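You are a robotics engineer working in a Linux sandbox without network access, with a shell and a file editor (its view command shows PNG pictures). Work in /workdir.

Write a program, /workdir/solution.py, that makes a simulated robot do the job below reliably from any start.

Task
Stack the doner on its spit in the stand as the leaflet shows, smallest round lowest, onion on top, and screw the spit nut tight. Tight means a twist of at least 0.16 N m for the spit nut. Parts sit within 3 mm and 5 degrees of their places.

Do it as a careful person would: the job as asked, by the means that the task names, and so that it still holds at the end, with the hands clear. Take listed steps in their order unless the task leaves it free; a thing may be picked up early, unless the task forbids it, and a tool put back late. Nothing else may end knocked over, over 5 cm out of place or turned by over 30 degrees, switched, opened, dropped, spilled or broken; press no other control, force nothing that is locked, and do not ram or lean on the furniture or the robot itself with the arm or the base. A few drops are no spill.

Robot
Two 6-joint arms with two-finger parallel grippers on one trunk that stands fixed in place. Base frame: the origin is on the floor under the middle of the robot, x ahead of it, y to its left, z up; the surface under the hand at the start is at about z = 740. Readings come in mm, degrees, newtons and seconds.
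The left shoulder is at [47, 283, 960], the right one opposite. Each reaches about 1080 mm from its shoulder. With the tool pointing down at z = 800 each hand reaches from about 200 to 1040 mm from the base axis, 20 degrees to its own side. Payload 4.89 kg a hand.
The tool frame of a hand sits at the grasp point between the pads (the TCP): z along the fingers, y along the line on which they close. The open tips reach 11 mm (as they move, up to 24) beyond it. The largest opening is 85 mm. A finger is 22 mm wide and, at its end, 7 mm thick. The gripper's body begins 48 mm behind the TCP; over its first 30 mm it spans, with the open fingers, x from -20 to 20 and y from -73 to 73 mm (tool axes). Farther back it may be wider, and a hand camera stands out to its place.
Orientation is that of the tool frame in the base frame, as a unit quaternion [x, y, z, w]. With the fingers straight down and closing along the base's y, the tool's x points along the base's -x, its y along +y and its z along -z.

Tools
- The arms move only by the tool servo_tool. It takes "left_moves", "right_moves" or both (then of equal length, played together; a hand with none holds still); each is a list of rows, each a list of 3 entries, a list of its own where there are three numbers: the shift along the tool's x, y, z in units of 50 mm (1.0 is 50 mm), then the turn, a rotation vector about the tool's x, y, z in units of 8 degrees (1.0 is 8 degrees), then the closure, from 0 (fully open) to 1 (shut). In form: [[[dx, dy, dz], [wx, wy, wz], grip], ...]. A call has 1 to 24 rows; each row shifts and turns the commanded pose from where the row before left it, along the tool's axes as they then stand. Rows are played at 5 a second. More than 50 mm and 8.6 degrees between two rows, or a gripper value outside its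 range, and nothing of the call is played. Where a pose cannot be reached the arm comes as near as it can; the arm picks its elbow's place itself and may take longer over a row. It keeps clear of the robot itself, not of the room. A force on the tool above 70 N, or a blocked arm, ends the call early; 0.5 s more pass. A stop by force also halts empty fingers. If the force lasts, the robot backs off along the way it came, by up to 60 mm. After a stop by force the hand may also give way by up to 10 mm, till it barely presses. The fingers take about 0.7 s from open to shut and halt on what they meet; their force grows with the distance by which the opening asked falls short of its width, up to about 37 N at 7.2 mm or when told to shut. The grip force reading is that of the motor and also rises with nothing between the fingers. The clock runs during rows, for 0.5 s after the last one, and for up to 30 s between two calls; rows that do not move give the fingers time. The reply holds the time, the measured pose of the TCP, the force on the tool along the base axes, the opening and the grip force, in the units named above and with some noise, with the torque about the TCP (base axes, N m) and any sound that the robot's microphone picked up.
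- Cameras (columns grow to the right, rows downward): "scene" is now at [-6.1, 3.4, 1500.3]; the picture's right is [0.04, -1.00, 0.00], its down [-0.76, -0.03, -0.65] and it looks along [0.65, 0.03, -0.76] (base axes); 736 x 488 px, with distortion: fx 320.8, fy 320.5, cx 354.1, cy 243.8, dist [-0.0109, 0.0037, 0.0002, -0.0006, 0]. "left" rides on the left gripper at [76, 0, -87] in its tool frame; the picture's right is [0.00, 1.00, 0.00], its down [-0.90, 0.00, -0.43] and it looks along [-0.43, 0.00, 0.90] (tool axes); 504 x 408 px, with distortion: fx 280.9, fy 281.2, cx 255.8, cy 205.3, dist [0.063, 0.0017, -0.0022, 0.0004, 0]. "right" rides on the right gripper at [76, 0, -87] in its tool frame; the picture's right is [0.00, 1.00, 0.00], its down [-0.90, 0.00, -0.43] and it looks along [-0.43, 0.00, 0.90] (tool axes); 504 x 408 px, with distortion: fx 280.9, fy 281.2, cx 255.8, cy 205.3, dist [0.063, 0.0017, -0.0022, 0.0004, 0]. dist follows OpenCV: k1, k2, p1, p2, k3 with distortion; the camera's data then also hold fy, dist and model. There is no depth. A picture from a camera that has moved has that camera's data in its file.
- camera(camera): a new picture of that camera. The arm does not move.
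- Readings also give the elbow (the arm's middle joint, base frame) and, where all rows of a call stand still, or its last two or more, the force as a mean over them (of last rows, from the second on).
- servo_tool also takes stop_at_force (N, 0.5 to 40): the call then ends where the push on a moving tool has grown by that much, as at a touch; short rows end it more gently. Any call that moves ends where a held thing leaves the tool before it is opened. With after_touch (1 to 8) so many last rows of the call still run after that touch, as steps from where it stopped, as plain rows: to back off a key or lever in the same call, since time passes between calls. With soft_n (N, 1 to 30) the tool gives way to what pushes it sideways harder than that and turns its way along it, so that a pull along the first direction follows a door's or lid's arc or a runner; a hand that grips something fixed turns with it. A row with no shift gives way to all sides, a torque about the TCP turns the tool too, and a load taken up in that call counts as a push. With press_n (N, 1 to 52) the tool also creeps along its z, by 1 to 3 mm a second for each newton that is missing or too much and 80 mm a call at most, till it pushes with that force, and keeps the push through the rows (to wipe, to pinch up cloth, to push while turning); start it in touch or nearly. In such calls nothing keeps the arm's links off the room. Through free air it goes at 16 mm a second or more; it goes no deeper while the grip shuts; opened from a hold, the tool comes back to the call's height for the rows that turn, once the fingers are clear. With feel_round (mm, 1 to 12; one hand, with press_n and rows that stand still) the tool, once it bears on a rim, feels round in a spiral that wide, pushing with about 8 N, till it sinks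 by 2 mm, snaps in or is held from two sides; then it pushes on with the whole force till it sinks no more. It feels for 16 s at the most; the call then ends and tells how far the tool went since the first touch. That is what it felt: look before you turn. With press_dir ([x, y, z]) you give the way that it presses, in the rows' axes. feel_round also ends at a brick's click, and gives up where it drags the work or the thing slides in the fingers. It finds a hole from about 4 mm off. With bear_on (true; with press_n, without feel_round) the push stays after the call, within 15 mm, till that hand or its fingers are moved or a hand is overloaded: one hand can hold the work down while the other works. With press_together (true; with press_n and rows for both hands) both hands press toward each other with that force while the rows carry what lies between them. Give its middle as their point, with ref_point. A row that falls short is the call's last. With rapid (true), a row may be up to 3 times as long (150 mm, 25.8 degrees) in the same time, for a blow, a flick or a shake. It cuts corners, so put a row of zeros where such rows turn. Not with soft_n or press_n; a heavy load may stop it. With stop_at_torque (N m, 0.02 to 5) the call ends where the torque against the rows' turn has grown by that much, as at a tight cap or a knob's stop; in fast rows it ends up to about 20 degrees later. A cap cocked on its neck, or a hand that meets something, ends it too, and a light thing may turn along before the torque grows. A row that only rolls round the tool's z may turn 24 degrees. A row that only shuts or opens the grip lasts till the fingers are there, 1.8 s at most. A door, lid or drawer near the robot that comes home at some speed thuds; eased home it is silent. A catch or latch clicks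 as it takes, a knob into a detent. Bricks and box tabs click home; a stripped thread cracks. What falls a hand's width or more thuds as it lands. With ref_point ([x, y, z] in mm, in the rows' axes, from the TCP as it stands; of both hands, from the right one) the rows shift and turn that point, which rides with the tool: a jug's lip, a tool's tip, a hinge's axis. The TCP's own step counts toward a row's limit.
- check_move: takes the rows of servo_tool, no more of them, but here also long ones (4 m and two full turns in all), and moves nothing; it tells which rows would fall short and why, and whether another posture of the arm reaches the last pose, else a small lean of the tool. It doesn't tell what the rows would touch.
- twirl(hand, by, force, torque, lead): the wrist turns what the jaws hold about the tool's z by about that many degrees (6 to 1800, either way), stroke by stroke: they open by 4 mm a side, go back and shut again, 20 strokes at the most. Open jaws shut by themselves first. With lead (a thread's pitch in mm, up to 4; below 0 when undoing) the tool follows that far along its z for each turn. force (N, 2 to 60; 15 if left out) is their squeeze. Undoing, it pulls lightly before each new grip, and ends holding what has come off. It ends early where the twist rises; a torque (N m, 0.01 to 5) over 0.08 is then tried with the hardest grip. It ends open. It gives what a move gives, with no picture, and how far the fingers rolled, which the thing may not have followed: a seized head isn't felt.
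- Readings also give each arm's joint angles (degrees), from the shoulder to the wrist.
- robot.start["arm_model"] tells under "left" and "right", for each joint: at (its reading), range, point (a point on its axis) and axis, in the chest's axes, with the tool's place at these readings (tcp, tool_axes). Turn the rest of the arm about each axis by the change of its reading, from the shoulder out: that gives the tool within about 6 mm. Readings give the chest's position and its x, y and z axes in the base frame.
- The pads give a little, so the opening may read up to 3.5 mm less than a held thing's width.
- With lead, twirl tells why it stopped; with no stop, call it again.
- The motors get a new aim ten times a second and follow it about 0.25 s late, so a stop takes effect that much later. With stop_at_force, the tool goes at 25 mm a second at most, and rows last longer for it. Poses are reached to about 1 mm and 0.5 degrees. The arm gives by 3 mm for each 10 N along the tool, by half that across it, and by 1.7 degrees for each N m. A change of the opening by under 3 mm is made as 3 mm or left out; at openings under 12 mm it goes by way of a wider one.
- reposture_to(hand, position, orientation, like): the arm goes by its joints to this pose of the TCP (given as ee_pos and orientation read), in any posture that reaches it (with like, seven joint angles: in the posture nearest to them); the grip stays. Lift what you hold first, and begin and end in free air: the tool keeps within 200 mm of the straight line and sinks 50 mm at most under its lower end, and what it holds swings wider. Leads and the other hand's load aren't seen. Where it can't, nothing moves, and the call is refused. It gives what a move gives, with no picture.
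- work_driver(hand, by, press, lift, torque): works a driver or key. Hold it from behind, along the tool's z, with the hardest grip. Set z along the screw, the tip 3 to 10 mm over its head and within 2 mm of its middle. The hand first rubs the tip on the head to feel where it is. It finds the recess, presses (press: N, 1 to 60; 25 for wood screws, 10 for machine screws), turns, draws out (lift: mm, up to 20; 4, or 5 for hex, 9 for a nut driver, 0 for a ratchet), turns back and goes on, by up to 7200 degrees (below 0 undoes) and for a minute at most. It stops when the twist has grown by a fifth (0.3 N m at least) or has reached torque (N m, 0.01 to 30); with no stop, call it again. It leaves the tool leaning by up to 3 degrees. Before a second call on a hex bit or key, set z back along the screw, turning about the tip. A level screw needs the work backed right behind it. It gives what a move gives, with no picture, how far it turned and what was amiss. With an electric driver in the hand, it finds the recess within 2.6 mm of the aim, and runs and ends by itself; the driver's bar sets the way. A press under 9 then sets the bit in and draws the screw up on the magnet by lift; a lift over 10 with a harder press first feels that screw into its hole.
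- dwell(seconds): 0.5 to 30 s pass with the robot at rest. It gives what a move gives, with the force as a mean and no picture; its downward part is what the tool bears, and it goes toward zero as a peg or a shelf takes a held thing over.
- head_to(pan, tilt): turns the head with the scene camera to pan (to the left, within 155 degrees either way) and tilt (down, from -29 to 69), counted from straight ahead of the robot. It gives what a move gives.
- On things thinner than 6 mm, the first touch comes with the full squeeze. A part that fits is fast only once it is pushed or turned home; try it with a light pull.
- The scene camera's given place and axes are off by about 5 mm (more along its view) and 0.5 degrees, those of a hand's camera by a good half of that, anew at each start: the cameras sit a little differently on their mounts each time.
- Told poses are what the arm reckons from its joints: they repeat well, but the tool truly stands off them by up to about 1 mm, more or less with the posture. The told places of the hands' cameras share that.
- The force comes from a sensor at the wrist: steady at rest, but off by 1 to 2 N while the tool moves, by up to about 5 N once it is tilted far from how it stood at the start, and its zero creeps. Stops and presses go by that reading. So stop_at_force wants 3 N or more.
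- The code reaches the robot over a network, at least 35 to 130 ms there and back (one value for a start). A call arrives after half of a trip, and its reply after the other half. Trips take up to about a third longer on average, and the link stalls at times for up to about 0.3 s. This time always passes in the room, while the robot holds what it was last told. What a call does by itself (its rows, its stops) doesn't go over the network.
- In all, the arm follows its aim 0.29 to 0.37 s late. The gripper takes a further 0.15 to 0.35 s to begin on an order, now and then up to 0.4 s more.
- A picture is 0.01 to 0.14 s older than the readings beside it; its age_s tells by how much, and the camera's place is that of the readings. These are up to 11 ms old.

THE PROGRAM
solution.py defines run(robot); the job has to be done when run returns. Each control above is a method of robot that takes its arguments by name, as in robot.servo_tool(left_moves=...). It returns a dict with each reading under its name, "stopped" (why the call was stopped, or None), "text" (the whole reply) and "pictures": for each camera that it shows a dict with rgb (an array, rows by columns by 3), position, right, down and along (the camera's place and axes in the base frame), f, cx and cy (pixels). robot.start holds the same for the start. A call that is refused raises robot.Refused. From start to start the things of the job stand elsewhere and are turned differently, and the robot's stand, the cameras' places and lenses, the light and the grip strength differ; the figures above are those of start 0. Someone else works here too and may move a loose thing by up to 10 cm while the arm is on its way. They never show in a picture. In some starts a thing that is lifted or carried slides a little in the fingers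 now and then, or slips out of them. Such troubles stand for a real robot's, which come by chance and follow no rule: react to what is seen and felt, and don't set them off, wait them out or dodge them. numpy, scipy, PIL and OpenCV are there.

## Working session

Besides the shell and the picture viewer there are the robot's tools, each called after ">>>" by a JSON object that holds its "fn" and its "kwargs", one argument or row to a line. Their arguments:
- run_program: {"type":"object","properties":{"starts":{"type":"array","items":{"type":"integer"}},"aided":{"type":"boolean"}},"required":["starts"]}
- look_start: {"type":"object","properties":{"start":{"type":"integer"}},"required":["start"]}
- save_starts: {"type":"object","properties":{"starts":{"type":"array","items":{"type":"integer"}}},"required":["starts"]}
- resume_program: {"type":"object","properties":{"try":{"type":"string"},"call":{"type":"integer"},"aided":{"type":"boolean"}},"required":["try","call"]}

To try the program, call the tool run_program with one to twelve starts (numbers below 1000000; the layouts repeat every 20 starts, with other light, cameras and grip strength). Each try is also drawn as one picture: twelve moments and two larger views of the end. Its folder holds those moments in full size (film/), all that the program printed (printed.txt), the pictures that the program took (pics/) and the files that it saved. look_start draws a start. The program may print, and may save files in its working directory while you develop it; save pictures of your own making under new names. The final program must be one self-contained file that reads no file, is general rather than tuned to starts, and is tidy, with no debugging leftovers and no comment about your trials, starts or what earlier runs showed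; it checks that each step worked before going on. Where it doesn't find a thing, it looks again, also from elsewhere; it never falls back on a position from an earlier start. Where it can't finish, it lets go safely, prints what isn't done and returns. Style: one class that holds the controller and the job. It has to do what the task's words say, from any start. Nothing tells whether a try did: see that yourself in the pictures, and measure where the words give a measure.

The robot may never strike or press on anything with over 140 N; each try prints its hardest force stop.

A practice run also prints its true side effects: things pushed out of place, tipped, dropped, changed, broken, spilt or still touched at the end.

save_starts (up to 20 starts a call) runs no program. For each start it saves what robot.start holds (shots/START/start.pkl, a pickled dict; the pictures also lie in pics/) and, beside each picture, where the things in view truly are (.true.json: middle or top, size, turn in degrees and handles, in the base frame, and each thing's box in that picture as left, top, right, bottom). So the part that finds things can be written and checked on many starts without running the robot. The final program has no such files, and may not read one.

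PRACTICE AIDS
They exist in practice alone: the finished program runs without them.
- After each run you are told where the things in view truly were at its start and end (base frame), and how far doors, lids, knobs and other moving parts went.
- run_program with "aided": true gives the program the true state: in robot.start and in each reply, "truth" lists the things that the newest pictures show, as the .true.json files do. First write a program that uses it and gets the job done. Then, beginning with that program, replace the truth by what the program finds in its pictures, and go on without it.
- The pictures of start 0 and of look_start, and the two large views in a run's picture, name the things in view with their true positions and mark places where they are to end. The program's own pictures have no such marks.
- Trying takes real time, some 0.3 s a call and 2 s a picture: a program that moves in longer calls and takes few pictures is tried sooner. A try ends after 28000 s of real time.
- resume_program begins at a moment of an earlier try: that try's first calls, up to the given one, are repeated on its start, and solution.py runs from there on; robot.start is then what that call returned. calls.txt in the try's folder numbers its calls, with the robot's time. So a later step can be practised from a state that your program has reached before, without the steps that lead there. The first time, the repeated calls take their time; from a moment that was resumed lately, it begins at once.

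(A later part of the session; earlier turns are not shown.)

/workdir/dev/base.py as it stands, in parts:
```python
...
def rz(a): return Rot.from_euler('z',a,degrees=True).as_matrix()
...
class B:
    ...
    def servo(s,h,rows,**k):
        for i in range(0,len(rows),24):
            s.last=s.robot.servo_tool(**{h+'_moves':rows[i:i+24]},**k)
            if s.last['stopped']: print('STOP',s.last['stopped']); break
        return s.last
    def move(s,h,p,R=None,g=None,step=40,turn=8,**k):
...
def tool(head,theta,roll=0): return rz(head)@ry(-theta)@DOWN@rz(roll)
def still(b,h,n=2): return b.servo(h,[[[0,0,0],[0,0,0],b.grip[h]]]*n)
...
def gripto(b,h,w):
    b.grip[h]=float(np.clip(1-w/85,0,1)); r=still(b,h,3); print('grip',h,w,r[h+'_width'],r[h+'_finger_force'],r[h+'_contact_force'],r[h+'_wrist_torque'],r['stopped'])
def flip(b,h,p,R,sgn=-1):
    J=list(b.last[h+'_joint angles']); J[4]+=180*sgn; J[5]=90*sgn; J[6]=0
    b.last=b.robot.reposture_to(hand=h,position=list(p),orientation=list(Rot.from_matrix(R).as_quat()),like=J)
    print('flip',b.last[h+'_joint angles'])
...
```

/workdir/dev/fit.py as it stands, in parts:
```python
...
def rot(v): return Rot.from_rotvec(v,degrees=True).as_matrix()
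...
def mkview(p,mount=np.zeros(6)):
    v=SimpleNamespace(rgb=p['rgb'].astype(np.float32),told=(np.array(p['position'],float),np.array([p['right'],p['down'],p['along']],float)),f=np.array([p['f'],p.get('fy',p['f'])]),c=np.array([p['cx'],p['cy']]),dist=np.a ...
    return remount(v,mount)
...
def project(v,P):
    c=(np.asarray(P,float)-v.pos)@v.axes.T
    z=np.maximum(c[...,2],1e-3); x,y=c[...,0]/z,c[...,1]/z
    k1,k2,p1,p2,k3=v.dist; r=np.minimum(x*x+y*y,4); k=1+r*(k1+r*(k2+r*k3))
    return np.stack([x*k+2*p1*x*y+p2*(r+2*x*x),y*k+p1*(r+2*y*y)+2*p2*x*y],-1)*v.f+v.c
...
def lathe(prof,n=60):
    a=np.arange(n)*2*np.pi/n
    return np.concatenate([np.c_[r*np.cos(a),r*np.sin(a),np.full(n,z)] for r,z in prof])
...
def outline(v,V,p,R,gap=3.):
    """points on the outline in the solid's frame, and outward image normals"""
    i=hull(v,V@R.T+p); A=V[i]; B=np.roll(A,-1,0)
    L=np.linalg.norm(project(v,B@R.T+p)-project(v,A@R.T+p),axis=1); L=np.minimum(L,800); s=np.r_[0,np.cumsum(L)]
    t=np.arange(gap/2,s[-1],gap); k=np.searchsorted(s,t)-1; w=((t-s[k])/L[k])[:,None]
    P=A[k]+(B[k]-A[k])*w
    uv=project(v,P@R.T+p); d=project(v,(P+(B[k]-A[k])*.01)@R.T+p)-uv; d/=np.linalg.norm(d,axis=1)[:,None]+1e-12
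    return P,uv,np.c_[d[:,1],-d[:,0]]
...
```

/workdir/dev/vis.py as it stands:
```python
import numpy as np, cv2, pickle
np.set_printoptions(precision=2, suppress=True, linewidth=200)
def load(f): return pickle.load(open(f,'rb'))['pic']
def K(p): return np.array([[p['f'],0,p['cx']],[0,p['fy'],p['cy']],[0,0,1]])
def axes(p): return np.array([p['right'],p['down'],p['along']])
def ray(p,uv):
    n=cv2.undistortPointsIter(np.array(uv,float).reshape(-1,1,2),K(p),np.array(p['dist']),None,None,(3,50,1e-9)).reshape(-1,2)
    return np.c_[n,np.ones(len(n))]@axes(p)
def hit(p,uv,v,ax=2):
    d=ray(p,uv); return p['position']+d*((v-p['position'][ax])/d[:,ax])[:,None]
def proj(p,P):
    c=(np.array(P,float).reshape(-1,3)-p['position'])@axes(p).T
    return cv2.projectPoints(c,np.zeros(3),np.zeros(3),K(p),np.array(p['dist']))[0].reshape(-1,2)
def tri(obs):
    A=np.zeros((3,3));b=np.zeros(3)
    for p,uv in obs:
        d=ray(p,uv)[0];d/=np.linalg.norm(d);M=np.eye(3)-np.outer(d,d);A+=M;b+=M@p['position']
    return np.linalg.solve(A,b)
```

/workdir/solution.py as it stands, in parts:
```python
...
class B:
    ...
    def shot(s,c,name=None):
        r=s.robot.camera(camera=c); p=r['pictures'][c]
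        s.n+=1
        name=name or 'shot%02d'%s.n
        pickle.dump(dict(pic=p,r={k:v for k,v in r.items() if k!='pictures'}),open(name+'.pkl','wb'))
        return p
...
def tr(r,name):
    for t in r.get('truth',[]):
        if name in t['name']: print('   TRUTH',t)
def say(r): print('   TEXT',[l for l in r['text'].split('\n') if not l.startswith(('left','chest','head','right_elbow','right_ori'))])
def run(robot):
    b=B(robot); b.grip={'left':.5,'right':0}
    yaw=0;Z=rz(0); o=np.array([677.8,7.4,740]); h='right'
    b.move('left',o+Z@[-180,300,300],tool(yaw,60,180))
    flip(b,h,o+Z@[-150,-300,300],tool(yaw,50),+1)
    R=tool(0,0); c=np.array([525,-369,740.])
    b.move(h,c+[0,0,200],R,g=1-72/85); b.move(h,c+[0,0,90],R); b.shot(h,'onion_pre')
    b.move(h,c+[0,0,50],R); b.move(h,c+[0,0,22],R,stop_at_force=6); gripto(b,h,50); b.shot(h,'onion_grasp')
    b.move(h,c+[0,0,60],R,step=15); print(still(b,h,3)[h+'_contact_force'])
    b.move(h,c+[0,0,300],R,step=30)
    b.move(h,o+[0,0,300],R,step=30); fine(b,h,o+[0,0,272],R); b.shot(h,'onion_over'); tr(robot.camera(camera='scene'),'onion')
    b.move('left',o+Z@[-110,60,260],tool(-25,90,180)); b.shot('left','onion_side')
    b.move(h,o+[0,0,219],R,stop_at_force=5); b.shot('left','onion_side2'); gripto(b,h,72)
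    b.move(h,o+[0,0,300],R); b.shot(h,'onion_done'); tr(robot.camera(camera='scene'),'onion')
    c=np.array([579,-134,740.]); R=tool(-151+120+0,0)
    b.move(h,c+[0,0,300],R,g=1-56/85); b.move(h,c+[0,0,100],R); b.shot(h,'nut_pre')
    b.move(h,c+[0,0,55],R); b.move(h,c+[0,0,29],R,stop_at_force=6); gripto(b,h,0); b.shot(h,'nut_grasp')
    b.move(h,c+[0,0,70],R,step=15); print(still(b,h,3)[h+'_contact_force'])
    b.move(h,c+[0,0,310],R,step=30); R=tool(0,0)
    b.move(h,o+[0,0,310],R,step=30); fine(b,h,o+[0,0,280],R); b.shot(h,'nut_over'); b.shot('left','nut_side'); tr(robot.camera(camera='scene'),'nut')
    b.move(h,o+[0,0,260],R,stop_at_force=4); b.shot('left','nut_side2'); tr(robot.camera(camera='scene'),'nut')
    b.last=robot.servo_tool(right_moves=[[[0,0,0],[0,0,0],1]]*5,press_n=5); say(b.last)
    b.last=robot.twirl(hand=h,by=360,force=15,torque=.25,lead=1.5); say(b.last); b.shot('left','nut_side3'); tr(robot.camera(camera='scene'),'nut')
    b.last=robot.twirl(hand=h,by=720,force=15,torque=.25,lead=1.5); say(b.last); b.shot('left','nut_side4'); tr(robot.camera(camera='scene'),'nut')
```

View /workdir/v/a.png

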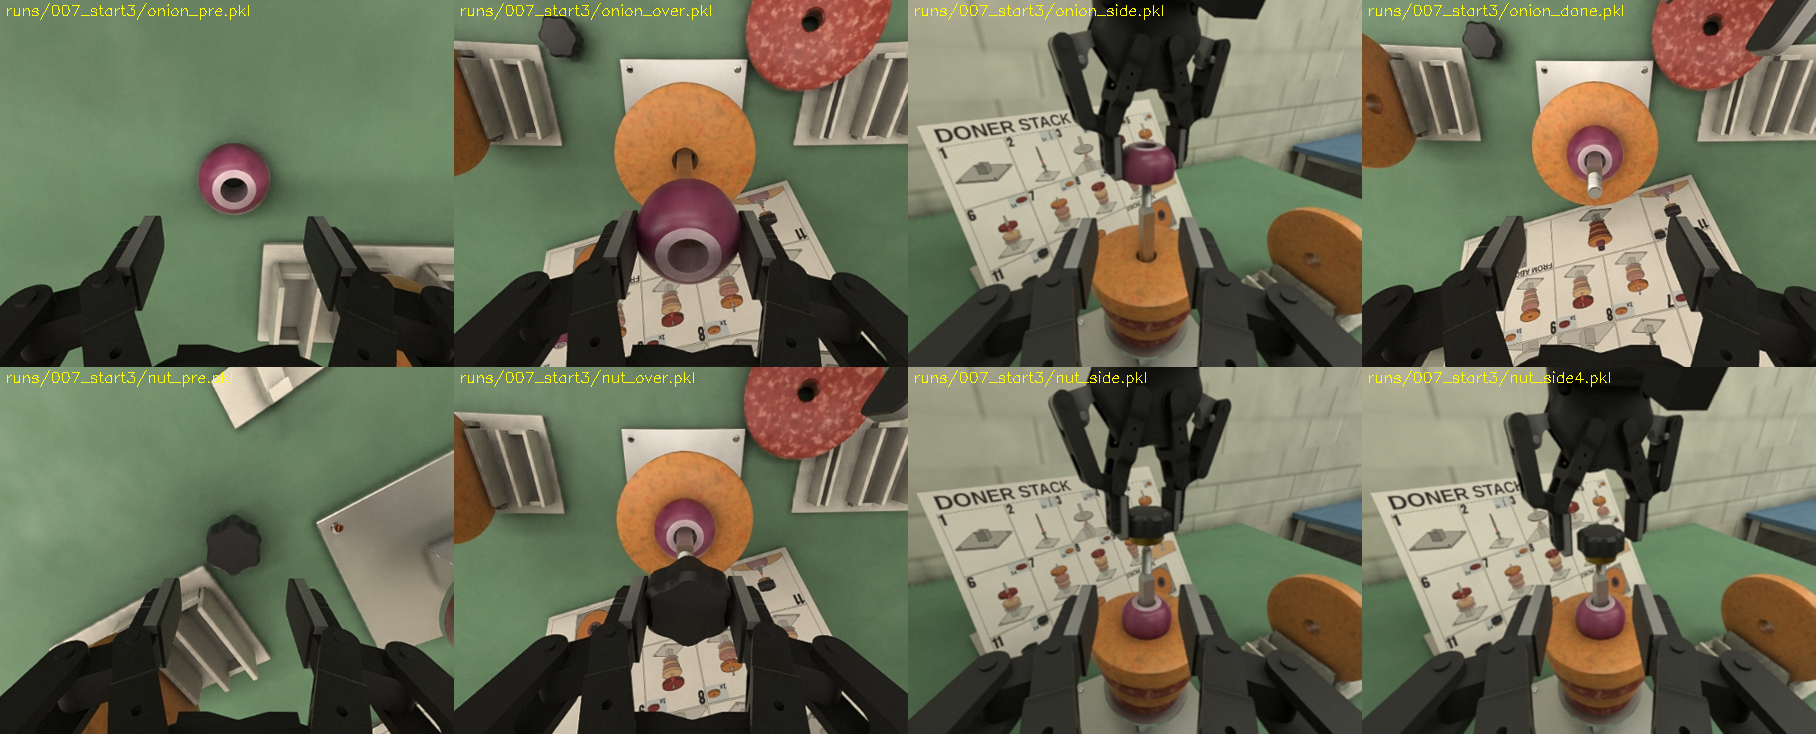

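```bash
cd /workdir; sed -n '195,197p' runs/006_start3/calls.txt; tail -1 runs/006_start3/calls.txt; python3 - <<'E'
s=open('solution.py').read()
i=s.index("    b.last=robot.twirl(hand=h,by=360")
s=s[:i]+'''    import time
    for k in range(4):
        t=time.time(); b.last=robot.twirl(hand=h,by=1080,force=15,torque=.25,lead=1.5); say(b.last); print(b.last['stopped'],time.time()-t); tr(robot.camera(camera='scene'),'nut')
        if b.last['fingers rolled']<1000: break
    b.shot('left','nut_side4')
'''
open('solution.py','w').write(s)
E
```

```text
195 267.7 s servo_tool
196 269.8 s servo_tool
197 274.5 s servo_tool
241 329.0 s servo_tool
```

>>> {"fn": "resume_program", "kwargs": {
  "try": "runs/006_start3",
  "call": 241,
  "aided": true
}}

```text
start 3: the program ran to its end; ended at 519 s after 50 calls; force stops 0; side effects: none; picture: runs/008_start3/film.png
truly, at the start (base frame, mm): doner spit middle [498.0, -2.0, 768.0], turned 90.0 degrees; spit plate middle [647.0, 191.0, 795.0], turned 0.0 degrees; small lamb round middle [647.0, 315.0, 789.0], turned 0.0 degrees; small chicken round middle [649.0, -317.0, 795.0], turned 0.0 degrees; medium lamb round middle [648.0, -193.0, 801.0], turned 0.0 degrees; medium chicken round middle [647.0, 377.0, 807.0], turned 0.0 degrees; large lamb round middle [647.0, 253.0, 813.0], turned 0.0 degrees; large chicken round middle [649.0, -255.0, 819.0], turned 0.0 degrees; cored onion half middle [525.0, -369.0, 753.0], turned 94.0 degrees; spit nut middle [579.0, -134.0, 754.0], turned -151.0 degrees; leaflet middle [923.0, -1.0, 873.0], turned -71.0 degrees
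truly, at the end (base frame, mm): spit plate middle [678.0, 8.0, 806.0], turned 21.0 degrees; small lamb round middle [679.0, 7.0, 819.0], turned 27.0 degrees; small chicken round middle [678.0, 7.0, 841.0], turned -34.0 degrees; medium lamb round middle [677.0, 7.0, 863.0], turned -26.0 degrees; medium chicken round middle [677.0, 8.0, 885.0], turned 14.0 degrees; large lamb round middle [678.0, 8.0, 907.0], turned -4.0 degrees; large chicken round middle [676.0, 7.0, 929.0], turned -3.0 degrees; cored onion half middle [677.0, 7.0, 953.0], turned 91.0 degrees; spit nut middle [678.0, 7.0, 983.0], turned 111.0 degrees; leaflet middle [923.0, -1.0, 873.0], turned -71.0 degrees
9]
right t 377.4 at [ 678.     7.2 1050.8] err [ 0.2 -0.2  0.8] 0.38 F [0.6, -1.4, -0.3] T [0.2, 0.07, 0.01] w 42.0 24.5 J [24.3, 35.6, 0.0, 56.3, 91.8, 89.9, 24.1]
right t 378.3 at [ 677.8    7.1 1020.4] err [ 0.  -0.3  0.4] 0.41 F [0.3, -0.5, 0.5] T [0.08, 0.03, 0.02] w 42.0 24.4 J [24.3, 35.9, 0.0, 60.3, 96.2, 89.9, 24.6]
right t 379.2 at [ 678.     8.3 1019.2] err [ 0.2  0.9 -0.8] 0.28 F [0.4, -0.7, -0.3] T [0.1, 0.04, 0.0] w 42.0 24.7 J [24.4, 36.0, 0.0, 60.2, 96.2, 89.9, 24.2]
   TRUTH {'name': 'spit nut', 'centre': [679.0, 8.0, 1003.0], 'size': [42.0, 42.0, 28.0], 'yaw': -120.0, 'tilt': 0, 'foot_top_z': [989.0, 1017.0]}
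STOP stopped in row 1 (right hand): the force on the tool changed by as much as was asked; the commanded pose now lies on the row's line, as far along as the tool got
right t 380.9 at [ 677.8    6.9 1006.7] err [ 0.  -0.5  6.7] 0.43 F [0.3, -0.2, 1.2] T [0.08, -0.01, -0.01] w 42.0 24.5 J [24.4, 35.9, 0.0, 62.4, 98.7, 90.0, 24.5]
   TRUTH {'name': 'spit nut', 'centre': [679.0, 7.0, 991.0], 'size': [42.0, 42.0, 28.0], 'yaw': -120.0, 'tilt': 0, 'foot_top_z': [977.0, 1004.0]}
   TEXT ['time_s: 382.8', 'right_ee_pos: [677.8, 7.2, 1006.7]', 'right_contact_force: [0.3, -0.1, 4.5]', 'right_mean force: [0.3, -0.11, 3.57]', 'right_wrist_torque: [0.08, 0.05, -0.01]', 'right_width: 42.0', 'right_finger_force: 23.9', 'right_joint angles: [24.4, 35.9, 0.0, 62.3, 98.7, 89.9, 24.4]', "right joints allow a turn about the tool's z of: [150.0, -200.0]"]
   TEXT ['time_s: 452.5', 'right_ee_pos: [678.7, 7.3, 1001.3]', 'right_contact_force: [1.0, -0.4, 0.1]', 'right_mean force: [0.75, -0.32, -0.03]', 'right_wrist_torque: [0.06, 0.13, 0.01]', 'right_width: 63.1', 'right_finger_force: 0.1', 'right_joint angles: [24.4, 36.3, 0.0, 62.4, 98.9, 90.0, 154.0]', 'fingers rolled: 1030.0', 'strokes: 7']
None 264.056672334671
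   TRUTH {'name': 'spit nut', 'centre': [678.0, 7.0, 986.0], 'size': [42.0, 42.0, 28.0], 'yaw': -69.0, 'tilt': 0, 'foot_top_z': [972.0, 1000.0]}
   TEXT ['time_s: 519.1', 'right_ee_pos: [677.1, 7.1, 998.2]', 'right_contact_force: [1.2, 0.1, -0.1]', 'right_mean force: [1.03, -0.08, 0.01]', 'right_wrist_torque: [-0.02, 0.18, 0.0]', 'right_width: 61.9', 'right_finger_force: 0.1', 'right_joint angles: [24.7, 36.5, 0.0, 62.5, 98.9, 90.9, 153.6]', 'fingers rolled: 900.0', 'strokes: 6']
None 292.41501808166504
   TRUTH {'name': 'spit nut', 'centre': [678.0, 7.0, 983.0], 'size': [42.0, 42.0, 28.0], 'yaw': 111.0, 'tilt': 0, 'foot_top_z': [969.0, 996.0]}
```

```bash
cd /workdir; cat dev/base.py > solution.py; cat >> solution.py <<'E'
import time
def say(r): print('   TEXT',[l for l in r['text'].split('\n') if not l.startswith(('left','chest','head','right_elbow','right_ori'))])
def run(robot):
    b=B(robot); b.grip={'left':.5,'right':0}; t0=time.time()
    yaw=0;Z=rz(0); o=np.array([677.8,7.4,740]); h='right'
    flip(b,h,o+Z@[-150,-300,300],tool(yaw,0),+1)
    R=tool(0,0); c=np.array([525,-369,740.])
    b.move(h,c+[0,0,50],R,g=1-72/85); b.move(h,c+[0,0,22],R); gripto(b,h,48)
    b.move(h,c+[0,0,300],R,step=30)
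    b.move(h,o+[0,0,272],R)
    b.move(h,o+[0,0,219],R,stop_at_force=5); gripto(b,h,72)
    b.move(h,o+[0,0,300],R)
    c=np.array([579,-134,740.]); R=tool(-151+120+0,0)
    b.move(h,c+[0,0,300],R,g=1-56/85); b.move(h,c+[0,0,55],R); b.move(h,c+[0,0,29],R); gripto(b,h,0)
    b.move(h,c+[0,0,310],R,step=30); R=tool(174,0)
    b.move(h,o+[0,0,310],tool(90,0)); b.move(h,o+[0,0,280],R)
    b.move(h,o+[0,0,260],R,stop_at_force=4); print('real',time.time()-t0)
    def spin(deg,per,g,dz=0,**k):
        n=int(np.ceil(abs(deg)/per)); r=b.servo(h,[[[0,0,dz/n/50],[0,0,deg/n/8],g]]*n,**k)
        print('spin',deg,'t',r['time_s'],r[h+'_ee_pos'],r[h+'_contact_force'],r[h+'_wrist_torque'],r[h+'_width'],r[h+'_joint angles'][6]); return r
    done=False
    for k in range(11):
        if k<8: r=spin(300,24,1,1.25,stop_at_torque=.1)
        else:
            r=spin(150,7,1,.62,stop_at_torque=.06)
            if not r['stopped']: r=spin(150,7,1,.62,stop_at_torque=.06)
        if r['stopped']: done=True; break
        gripto(b,h,60); spin(-300,24,b.grip[h]); gripto(b,h,0)
        if k in(3,7): tr(robot.camera(camera='scene'),'nut'); print('real',time.time()-t0)
    for k in range(16):
        r=spin(4,4,1); r=still(b,h,2); print(r[h+'_wrist_torque'])
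        if abs(r[h+'_wrist_torque'][2])>.3: break
    tr(robot.camera(camera='scene'),'nut')
    gripto(b,h,60); spin(-60,24,b.grip[h])
    b.last=robot.twirl(hand=h,by=90,force=15,torque=.25,lead=1.5); say(b.last); print(b.last['stopped'],[k for k in b.last]); tr(robot.camera(camera='scene'),'nut')
    b.move(h,o+[0,0,350]); print('real',time.time()-t0)
E
```

```text
(no output)
```

>>> {"fn": "resume_program", "kwargs": {
  "try": "runs/006_start3",
  "call": 241,
  "aided": true
}}

```text
start 3: the program ran to its end; ended at 496 s after 72 calls; force stops 0; side effects: none; picture: runs/009_start3/film.png
truly, at the start (base frame, mm): doner spit middle [498.0, -2.0, 768.0], turned 90.0 degrees; spit plate middle [647.0, 191.0, 795.0], turned 0.0 degrees; small lamb round middle [647.0, 315.0, 789.0], turned 0.0 degrees; small chicken round middle [649.0, -317.0, 795.0], turned 0.0 degrees; medium lamb round middle [648.0, -193.0, 801.0], turned 0.0 degrees; medium chicken round middle [647.0, 377.0, 807.0], turned 0.0 degrees; large lamb round middle [647.0, 253.0, 813.0], turned 0.0 degrees; large chicken round middle [649.0, -255.0, 819.0], turned 0.0 degrees; cored onion half middle [525.0, -369.0, 753.0], turned 94.0 degrees; spit nut middle [579.0, -134.0, 754.0], turned -151.0 degrees; leaflet middle [923.0, -1.0, 873.0], turned -71.0 degrees
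truly, at the end (base frame, mm): spit plate middle [678.0, 7.0, 806.0], turned 22.0 degrees; small lamb round middle [679.0, 7.0, 819.0], turned 28.0 degrees; small chicken round middle [678.0, 6.0, 841.0], turned -33.0 degrees; medium lamb round middle [677.0, 7.0, 863.0], turned -25.0 degrees; medium chicken round middle [677.0, 8.0, 885.0], turned 14.0 degrees; large lamb round middle [678.0, 8.0, 907.0], turned -3.0 degrees; large chicken round middle [676.0, 7.0, 929.0], turned -2.0 degrees; cored onion half middle [677.0, 7.0, 953.0], turned 90.0 degrees; spit nut middle [678.0, 7.0, 982.0], turned 111.0 degrees; leaflet middle [923.0, -1.0, 873.0], turned -71.0 degrees
}
real 482.57524037361145
STOP stopped in row 7 (right hand): the torque grew by the amount asked; the commanded pose is now the measured one
spin 150 t 463.1 [677.5, 7.5, 1000.6] [0.4, 0.4, 0.0] [-0.04, 0.06, -0.09] 42.0 -110.0
spin 4 t 464.0 [677.5, 7.6, 1000.6] [1.0, 0.7, 0.5] [-0.1, 0.09, 0.12] 42.0 -106.7
[-0.08, 0.09, 0.1]
spin 4 t 466.0 [677.6, 7.6, 1000.6] [1.6, -0.2, 0.1] [0.06, 0.17, 0.18] 42.0 -102.8
[0.04, 0.19, 0.17]
spin 4 t 468.0 [677.6, 7.6, 1000.6] [1.2, 0.1, -0.1] [0.0, 0.13, 0.21] 42.0 -98.7
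[0.01, 0.16, 0.2]
spin 4 t 470.0 [677.6, 7.6, 1000.5] [0.6, 0.4, 0.4] [-0.04, 0.05, 0.25] 42.0 -94.9
[-0.04, 0.04, 0.25]
spin 4 t 472.1 [677.7, 7.6, 1000.5] [0.8, 0.0, -0.1] [-0.01, 0.09, 0.31] 42.0 -90.8
[-0.03, 0.1, 0.28]
spin 4 t 474.2 [677.7, 7.6, 1000.5] [1.0, 0.5, -0.3] [-0.07, 0.12, 0.29] 42.0 -86.9
[-0.06, 0.09, 0.3]
spin 4 t 476.2 [677.7, 7.7, 1000.5] [0.9, -0.5, 0.1] [0.08, 0.11, 0.36] 42.0 -83.0
[0.09, 0.15, 0.34]
   TRUTH {'name': 'spit nut', 'centre': [678.0, 7.0, 982.0], 'size': [42.0, 42.0, 28.0], 'yaw': 109.0, 'tilt': 0, 'foot_top_z': [968.0, 995.0]}
grip right 60 60.0 0.0 [1.2, -0.1, 0.2] [0.01, 0.17, -0.01] None
spin -60 t 480.6 [677.7, 7.7, 1000.5] [0.7, 0.2, 0.4] [-0.03, 0.09, -0.01] 60.0 -142.5
   TEXT ['time_s: 494.7', 'right_ee_pos: [677.4, 7.4, 1000.8]', 'right_contact_force: [0.7, -0.2, 0.2]', 'right_mean force: [0.65, -0.3, 0.13]', 'right_wrist_torque: [0.03, 0.1, -0.01]', 'right_width: 63.1', 'right_finger_force: 0.1', 'right_joint angles: [24.3, 36.3, 0.0, 62.4, 98.6, 89.8, -129.9]', 'fingers rolled: 5.0', 'strokes: 2', 'stopped: the twist at the wrist rose to the torque asked for']
the twist at the wrist rose to the torque asked for ['stopped', 'text', 'time_s', 'left_ee_pos', 'left_orientation', 'left_contact_force', 'left_mean force', 'left_wrist_torque', 'left_width', 'left_finger_force', 'left_joint angles', 'left_elbow', 'right_ee_pos', 'right_orientation', 'right_contact_force', 'right_mean force', 'right_wrist_torque', 'right_width', 'right_finger_force', 'right_joint angles', 'right_elbow', 'chest position', 'chest axes', 'head pan, tilt', 'fingers rolled', 'strokes', 'truth', 'pictures']
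   TRUTH {'name': 'spit nut', 'centre': [678.0, 7.0, 982.0], 'size': [42.0, 42.0, 28.0], 'yaw': 111.0, 'tilt': 0, 'foot_top_z': [968.0, 995.0]}
right t 496.0 at [ 677.4    7.2 1089.9] err [-0.4 -0.2 -0.1] 0.11 F [0.9, -0.1, -0.7] T [0.0, 0.12, -0.03] w 60.0 0.1 J [24.3, 35.7, 0.0, 50.3, 85.9, 89.8, -129.9]
real 656.4584927558899
```

```bash
cd /workdir; grep -E "^spin|real|STOP|TRUTH" runs/009_start3/printed.txt | cut -c1-130 | head -32
```

```text
STOP stopped in row 2 (right hand): the force on the tool changed by as much as was asked; the commanded pose now lies on the row'
STOP stopped in row 1 (right hand): the force on the tool changed by as much as was asked; the commanded pose now lies on the row'
real 64.56303310394287
spin 300 t 372.4 [677.5, 7.5, 1009.8] [0.5, -0.2, -0.3] [0.04, 0.07, 0.0] 42.0 150.3
spin -300 t 377.5 [677.5, 7.6, 1009.7] [0.7, -0.6, 0.3] [0.08, 0.1, 0.0] 60.0 -149.7
spin 300 t 383.9 [677.6, 7.7, 1008.6] [0.9, 0.0, 1.1] [-0.02, 0.04, 0.04] 42.0 150.1
spin -300 t 389.2 [677.8, 7.7, 1008.6] [0.3, 0.0, 0.2] [0.02, 0.03, 0.02] 60.0 -150.0
spin 300 t 395.1 [677.9, 7.9, 1007.4] [0.9, -0.6, 0.5] [0.08, 0.1, 0.04] 42.0 150.3
spin -300 t 400.3 [677.5, 7.9, 1007.7] [0.5, -0.5, -0.4] [0.08, 0.07, 0.0] 60.0 -149.7
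spin 300 t 407.2 [677.9, 7.5, 1006.5] [1.1, 0.2, 0.1] [-0.02, 0.15, 0.04] 42.0 150.2
spin -300 t 412.2 [677.9, 7.6, 1006.0] [1.1, 0.1, -0.4] [0.0, 0.15, 0.0] 60.0 -149.8
   TRUTH {'name': 'spit nut', 'centre': [678.0, 7.0, 987.0], 'size': [42.0, 42.0, 28.0], 'yaw': -66.0, 'tilt': 0, 'foot_top_z': [9
real 272.66502356529236
spin 300 t 418.3 [677.8, 7.3, 1005.1] [0.1, 0.0, -0.2] [-0.01, 0.01, 0.03] 42.0 150.3
spin -300 t 423.3 [677.1, 7.4, 1004.6] [1.0, 0.2, 0.1] [-0.02, 0.13, 0.0] 60.0 -149.8
spin 300 t 429.7 [677.6, 7.3, 1003.7] [0.7, -0.1, -0.1] [0.03, 0.11, 0.03] 42.0 150.1
spin -300 t 434.7 [677.8, 7.3, 1003.9] [1.4, -0.3, 0.5] [0.05, 0.21, 0.01] 60.0 -149.9
spin 300 t 441.6 [677.3, 7.5, 1002.7] [0.6, 0.4, 2.3] [-0.02, 0.05, 0.04] 42.0 150.6
spin -300 t 446.6 [677.5, 7.5, 1002.2] [0.3, 0.3, 0.4] [-0.04, 0.05, 0.01] 60.0 -150.0
spin 300 t 452.7 [677.7, 7.1, 1000.7] [1.2, 0.3, -0.1] [-0.03, 0.21, 0.05] 42.0 150.1
spin -300 t 457.9 [677.5, 7.8, 1000.6] [0.4, -0.4, 0.0] [0.06, 0.05, 0.0] 60.0 -149.8
   TRUTH {'name': 'spit nut', 'centre': [678.0, 7.0, 982.0], 'size': [42.0, 42.0, 28.0], 'yaw': 174.0, 'tilt': 0, 'foot_top_z': [9
real 482.57524037361145
STOP stopped in row 7 (right hand): the torque grew by the amount asked; the commanded pose is now the measured one
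spin 150 t 463.1 [677.5, 7.5, 1000.6] [0.4, 0.4, 0.0] [-0.04, 0.06, -0.09] 42.0 -110.0
spin 4 t 464.0 [677.5, 7.6, 1000.6] [1.0, 0.7, 0.5] [-0.1, 0.09, 0.12] 42.0 -106.7
spin 4 t 466.0 [677.6, 7.6, 1000.6] [1.6, -0.2, 0.1] [0.06, 0.17, 0.18] 42.0 -102.8
spin 4 t 468.0 [677.6, 7.6, 1000.6] [1.2, 0.1, -0.1] [0.0, 0.13, 0.21] 42.0 -98.7
spin 4 t 470.0 [677.6, 7.6, 1000.5] [0.6, 0.4, 0.4] [-0.04, 0.05, 0.25] 42.0 -94.9
spin 4 t 472.1 [677.7, 7.6, 1000.5] [0.8, 0.0, -0.1] [-0.01, 0.09, 0.31] 42.0 -90.8
spin 4 t 474.2 [677.7, 7.6, 1000.5] [1.0, 0.5, -0.3] [-0.07, 0.12, 0.29] 42.0 -86.9
spin 4 t 476.2 [677.7, 7.7, 1000.5] [0.9, -0.5, 0.1] [0.08, 0.11, 0.36] 42.0 -83.0
```

```bash
cd /workdir
cd dev; cat > m2.py <<'E'
from fit import *
import json
R='../runs/007_start3/'
ML=np.array([.8,-2.3,-2.2,-.09,.01,.3]);MR=np.array([-1.8,1.5,-3.5,.08,.23,-.28])
def V(f,m,R=R): return mkview(pickle.load(open(R+f+'.pkl','rb'))['pic'],m)
def draw(v,solids,p,Rm,c,s=7,h=40):
    u=np.rint(project(v,np.array(c,float))).astype(int); x0,y0=max(u[0]-h,0),max(u[1]-h,0)
    im=cv2.resize((255*(v.rgb[y0:y0+2*h,x0:x0+2*h,::-1]/255)**.6).astype(np.uint8),(400,400),interpolation=cv2.INTER_CUBIC); s=200/h
    for S in solids:
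        P,uv,n=outline(v,S,np.array(p,float),Rm,2)
        for q in uv: cv2.circle(im,tuple(np.rint(((q-[x0,y0]+.5)*s-.5)).astype(int)),1,(0,255,255),-1)
    return im
ON=[lathe([(27,0),(27,7),(25.5,14),(21.5,21),(14.6,26)]),lathe([(14.6,26)]),lathe([(9.2,26)])]
a=np.radians(np.arange(6)*60)
def knob(z,k=1): return np.array([[k*(18*np.cos(t)+5.6*np.cos(u)),k*(18*np.sin(t)+5.6*np.sin(u)),z] for t in a for u in t+np.radians([-30,-10,10,30])])
NUT=[np.r_[knob(9),knob(25),knob(27.5,.92)],lathe([(14,0),(14,9)])]
I=np.eye(3)
ims=[draw(V('onion_side',ML),ON,[678,8,990],I,[678,8,1000]),draw(V('onion_pre',MR),ON,[525,-369,740],I,[525,-369,753],h=50),draw(V('nut_side4',ML),NUT,[678,7,972.3],rz(-120),[678,7,985]),draw(V('nut_pre',MR),NUT,[579,-134,740],rz(-151),[579,-134,753]),
 draw(V('onion_over',MR),[lathe([(11,0)])],[677.5,8,896],I,[678,8,896],h=25),draw(V('plate',np.array([.8,-2.3,-2.2,-.09,.01,.3]),'../runs/003_start3/'),[lathe([(10,0)])],[647.4,189,795],rot([90,0,0]),[647,189,795],h=25)]
cv2.imwrite('../v/a.png',np.vstack([np.hstack(ims[:3]),np.hstack(ims[3:])]))
from vis import tri,load,hit
l0,l3,l2,l1=[load('../runs/003_start3/%s.pkl'%n) for n in('leaf0','leaf3','leaf2','leaf1')]
def u(x,y,ox=0,oy=0): return np.array([503,407])-np.array([(x-ox+.5)/2-.5,(y-oy+.5)/2-.5])
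print('bottom',hit(l0,[u(192,652),u(813,608)],741),'top left',hit(l2,[u(1290,238,1008)],1005),'top right',hit(l1,[u(683,237)],1005))
E
python3 m2.py
```

```text
bottom [[ 769.09  169.32  741.  ]
 [ 903.07 -231.11  741.  ]] top left [[ 902.06  208.52 1005.  ]] top right [[1025.14 -172.39 1005.  ]]
```

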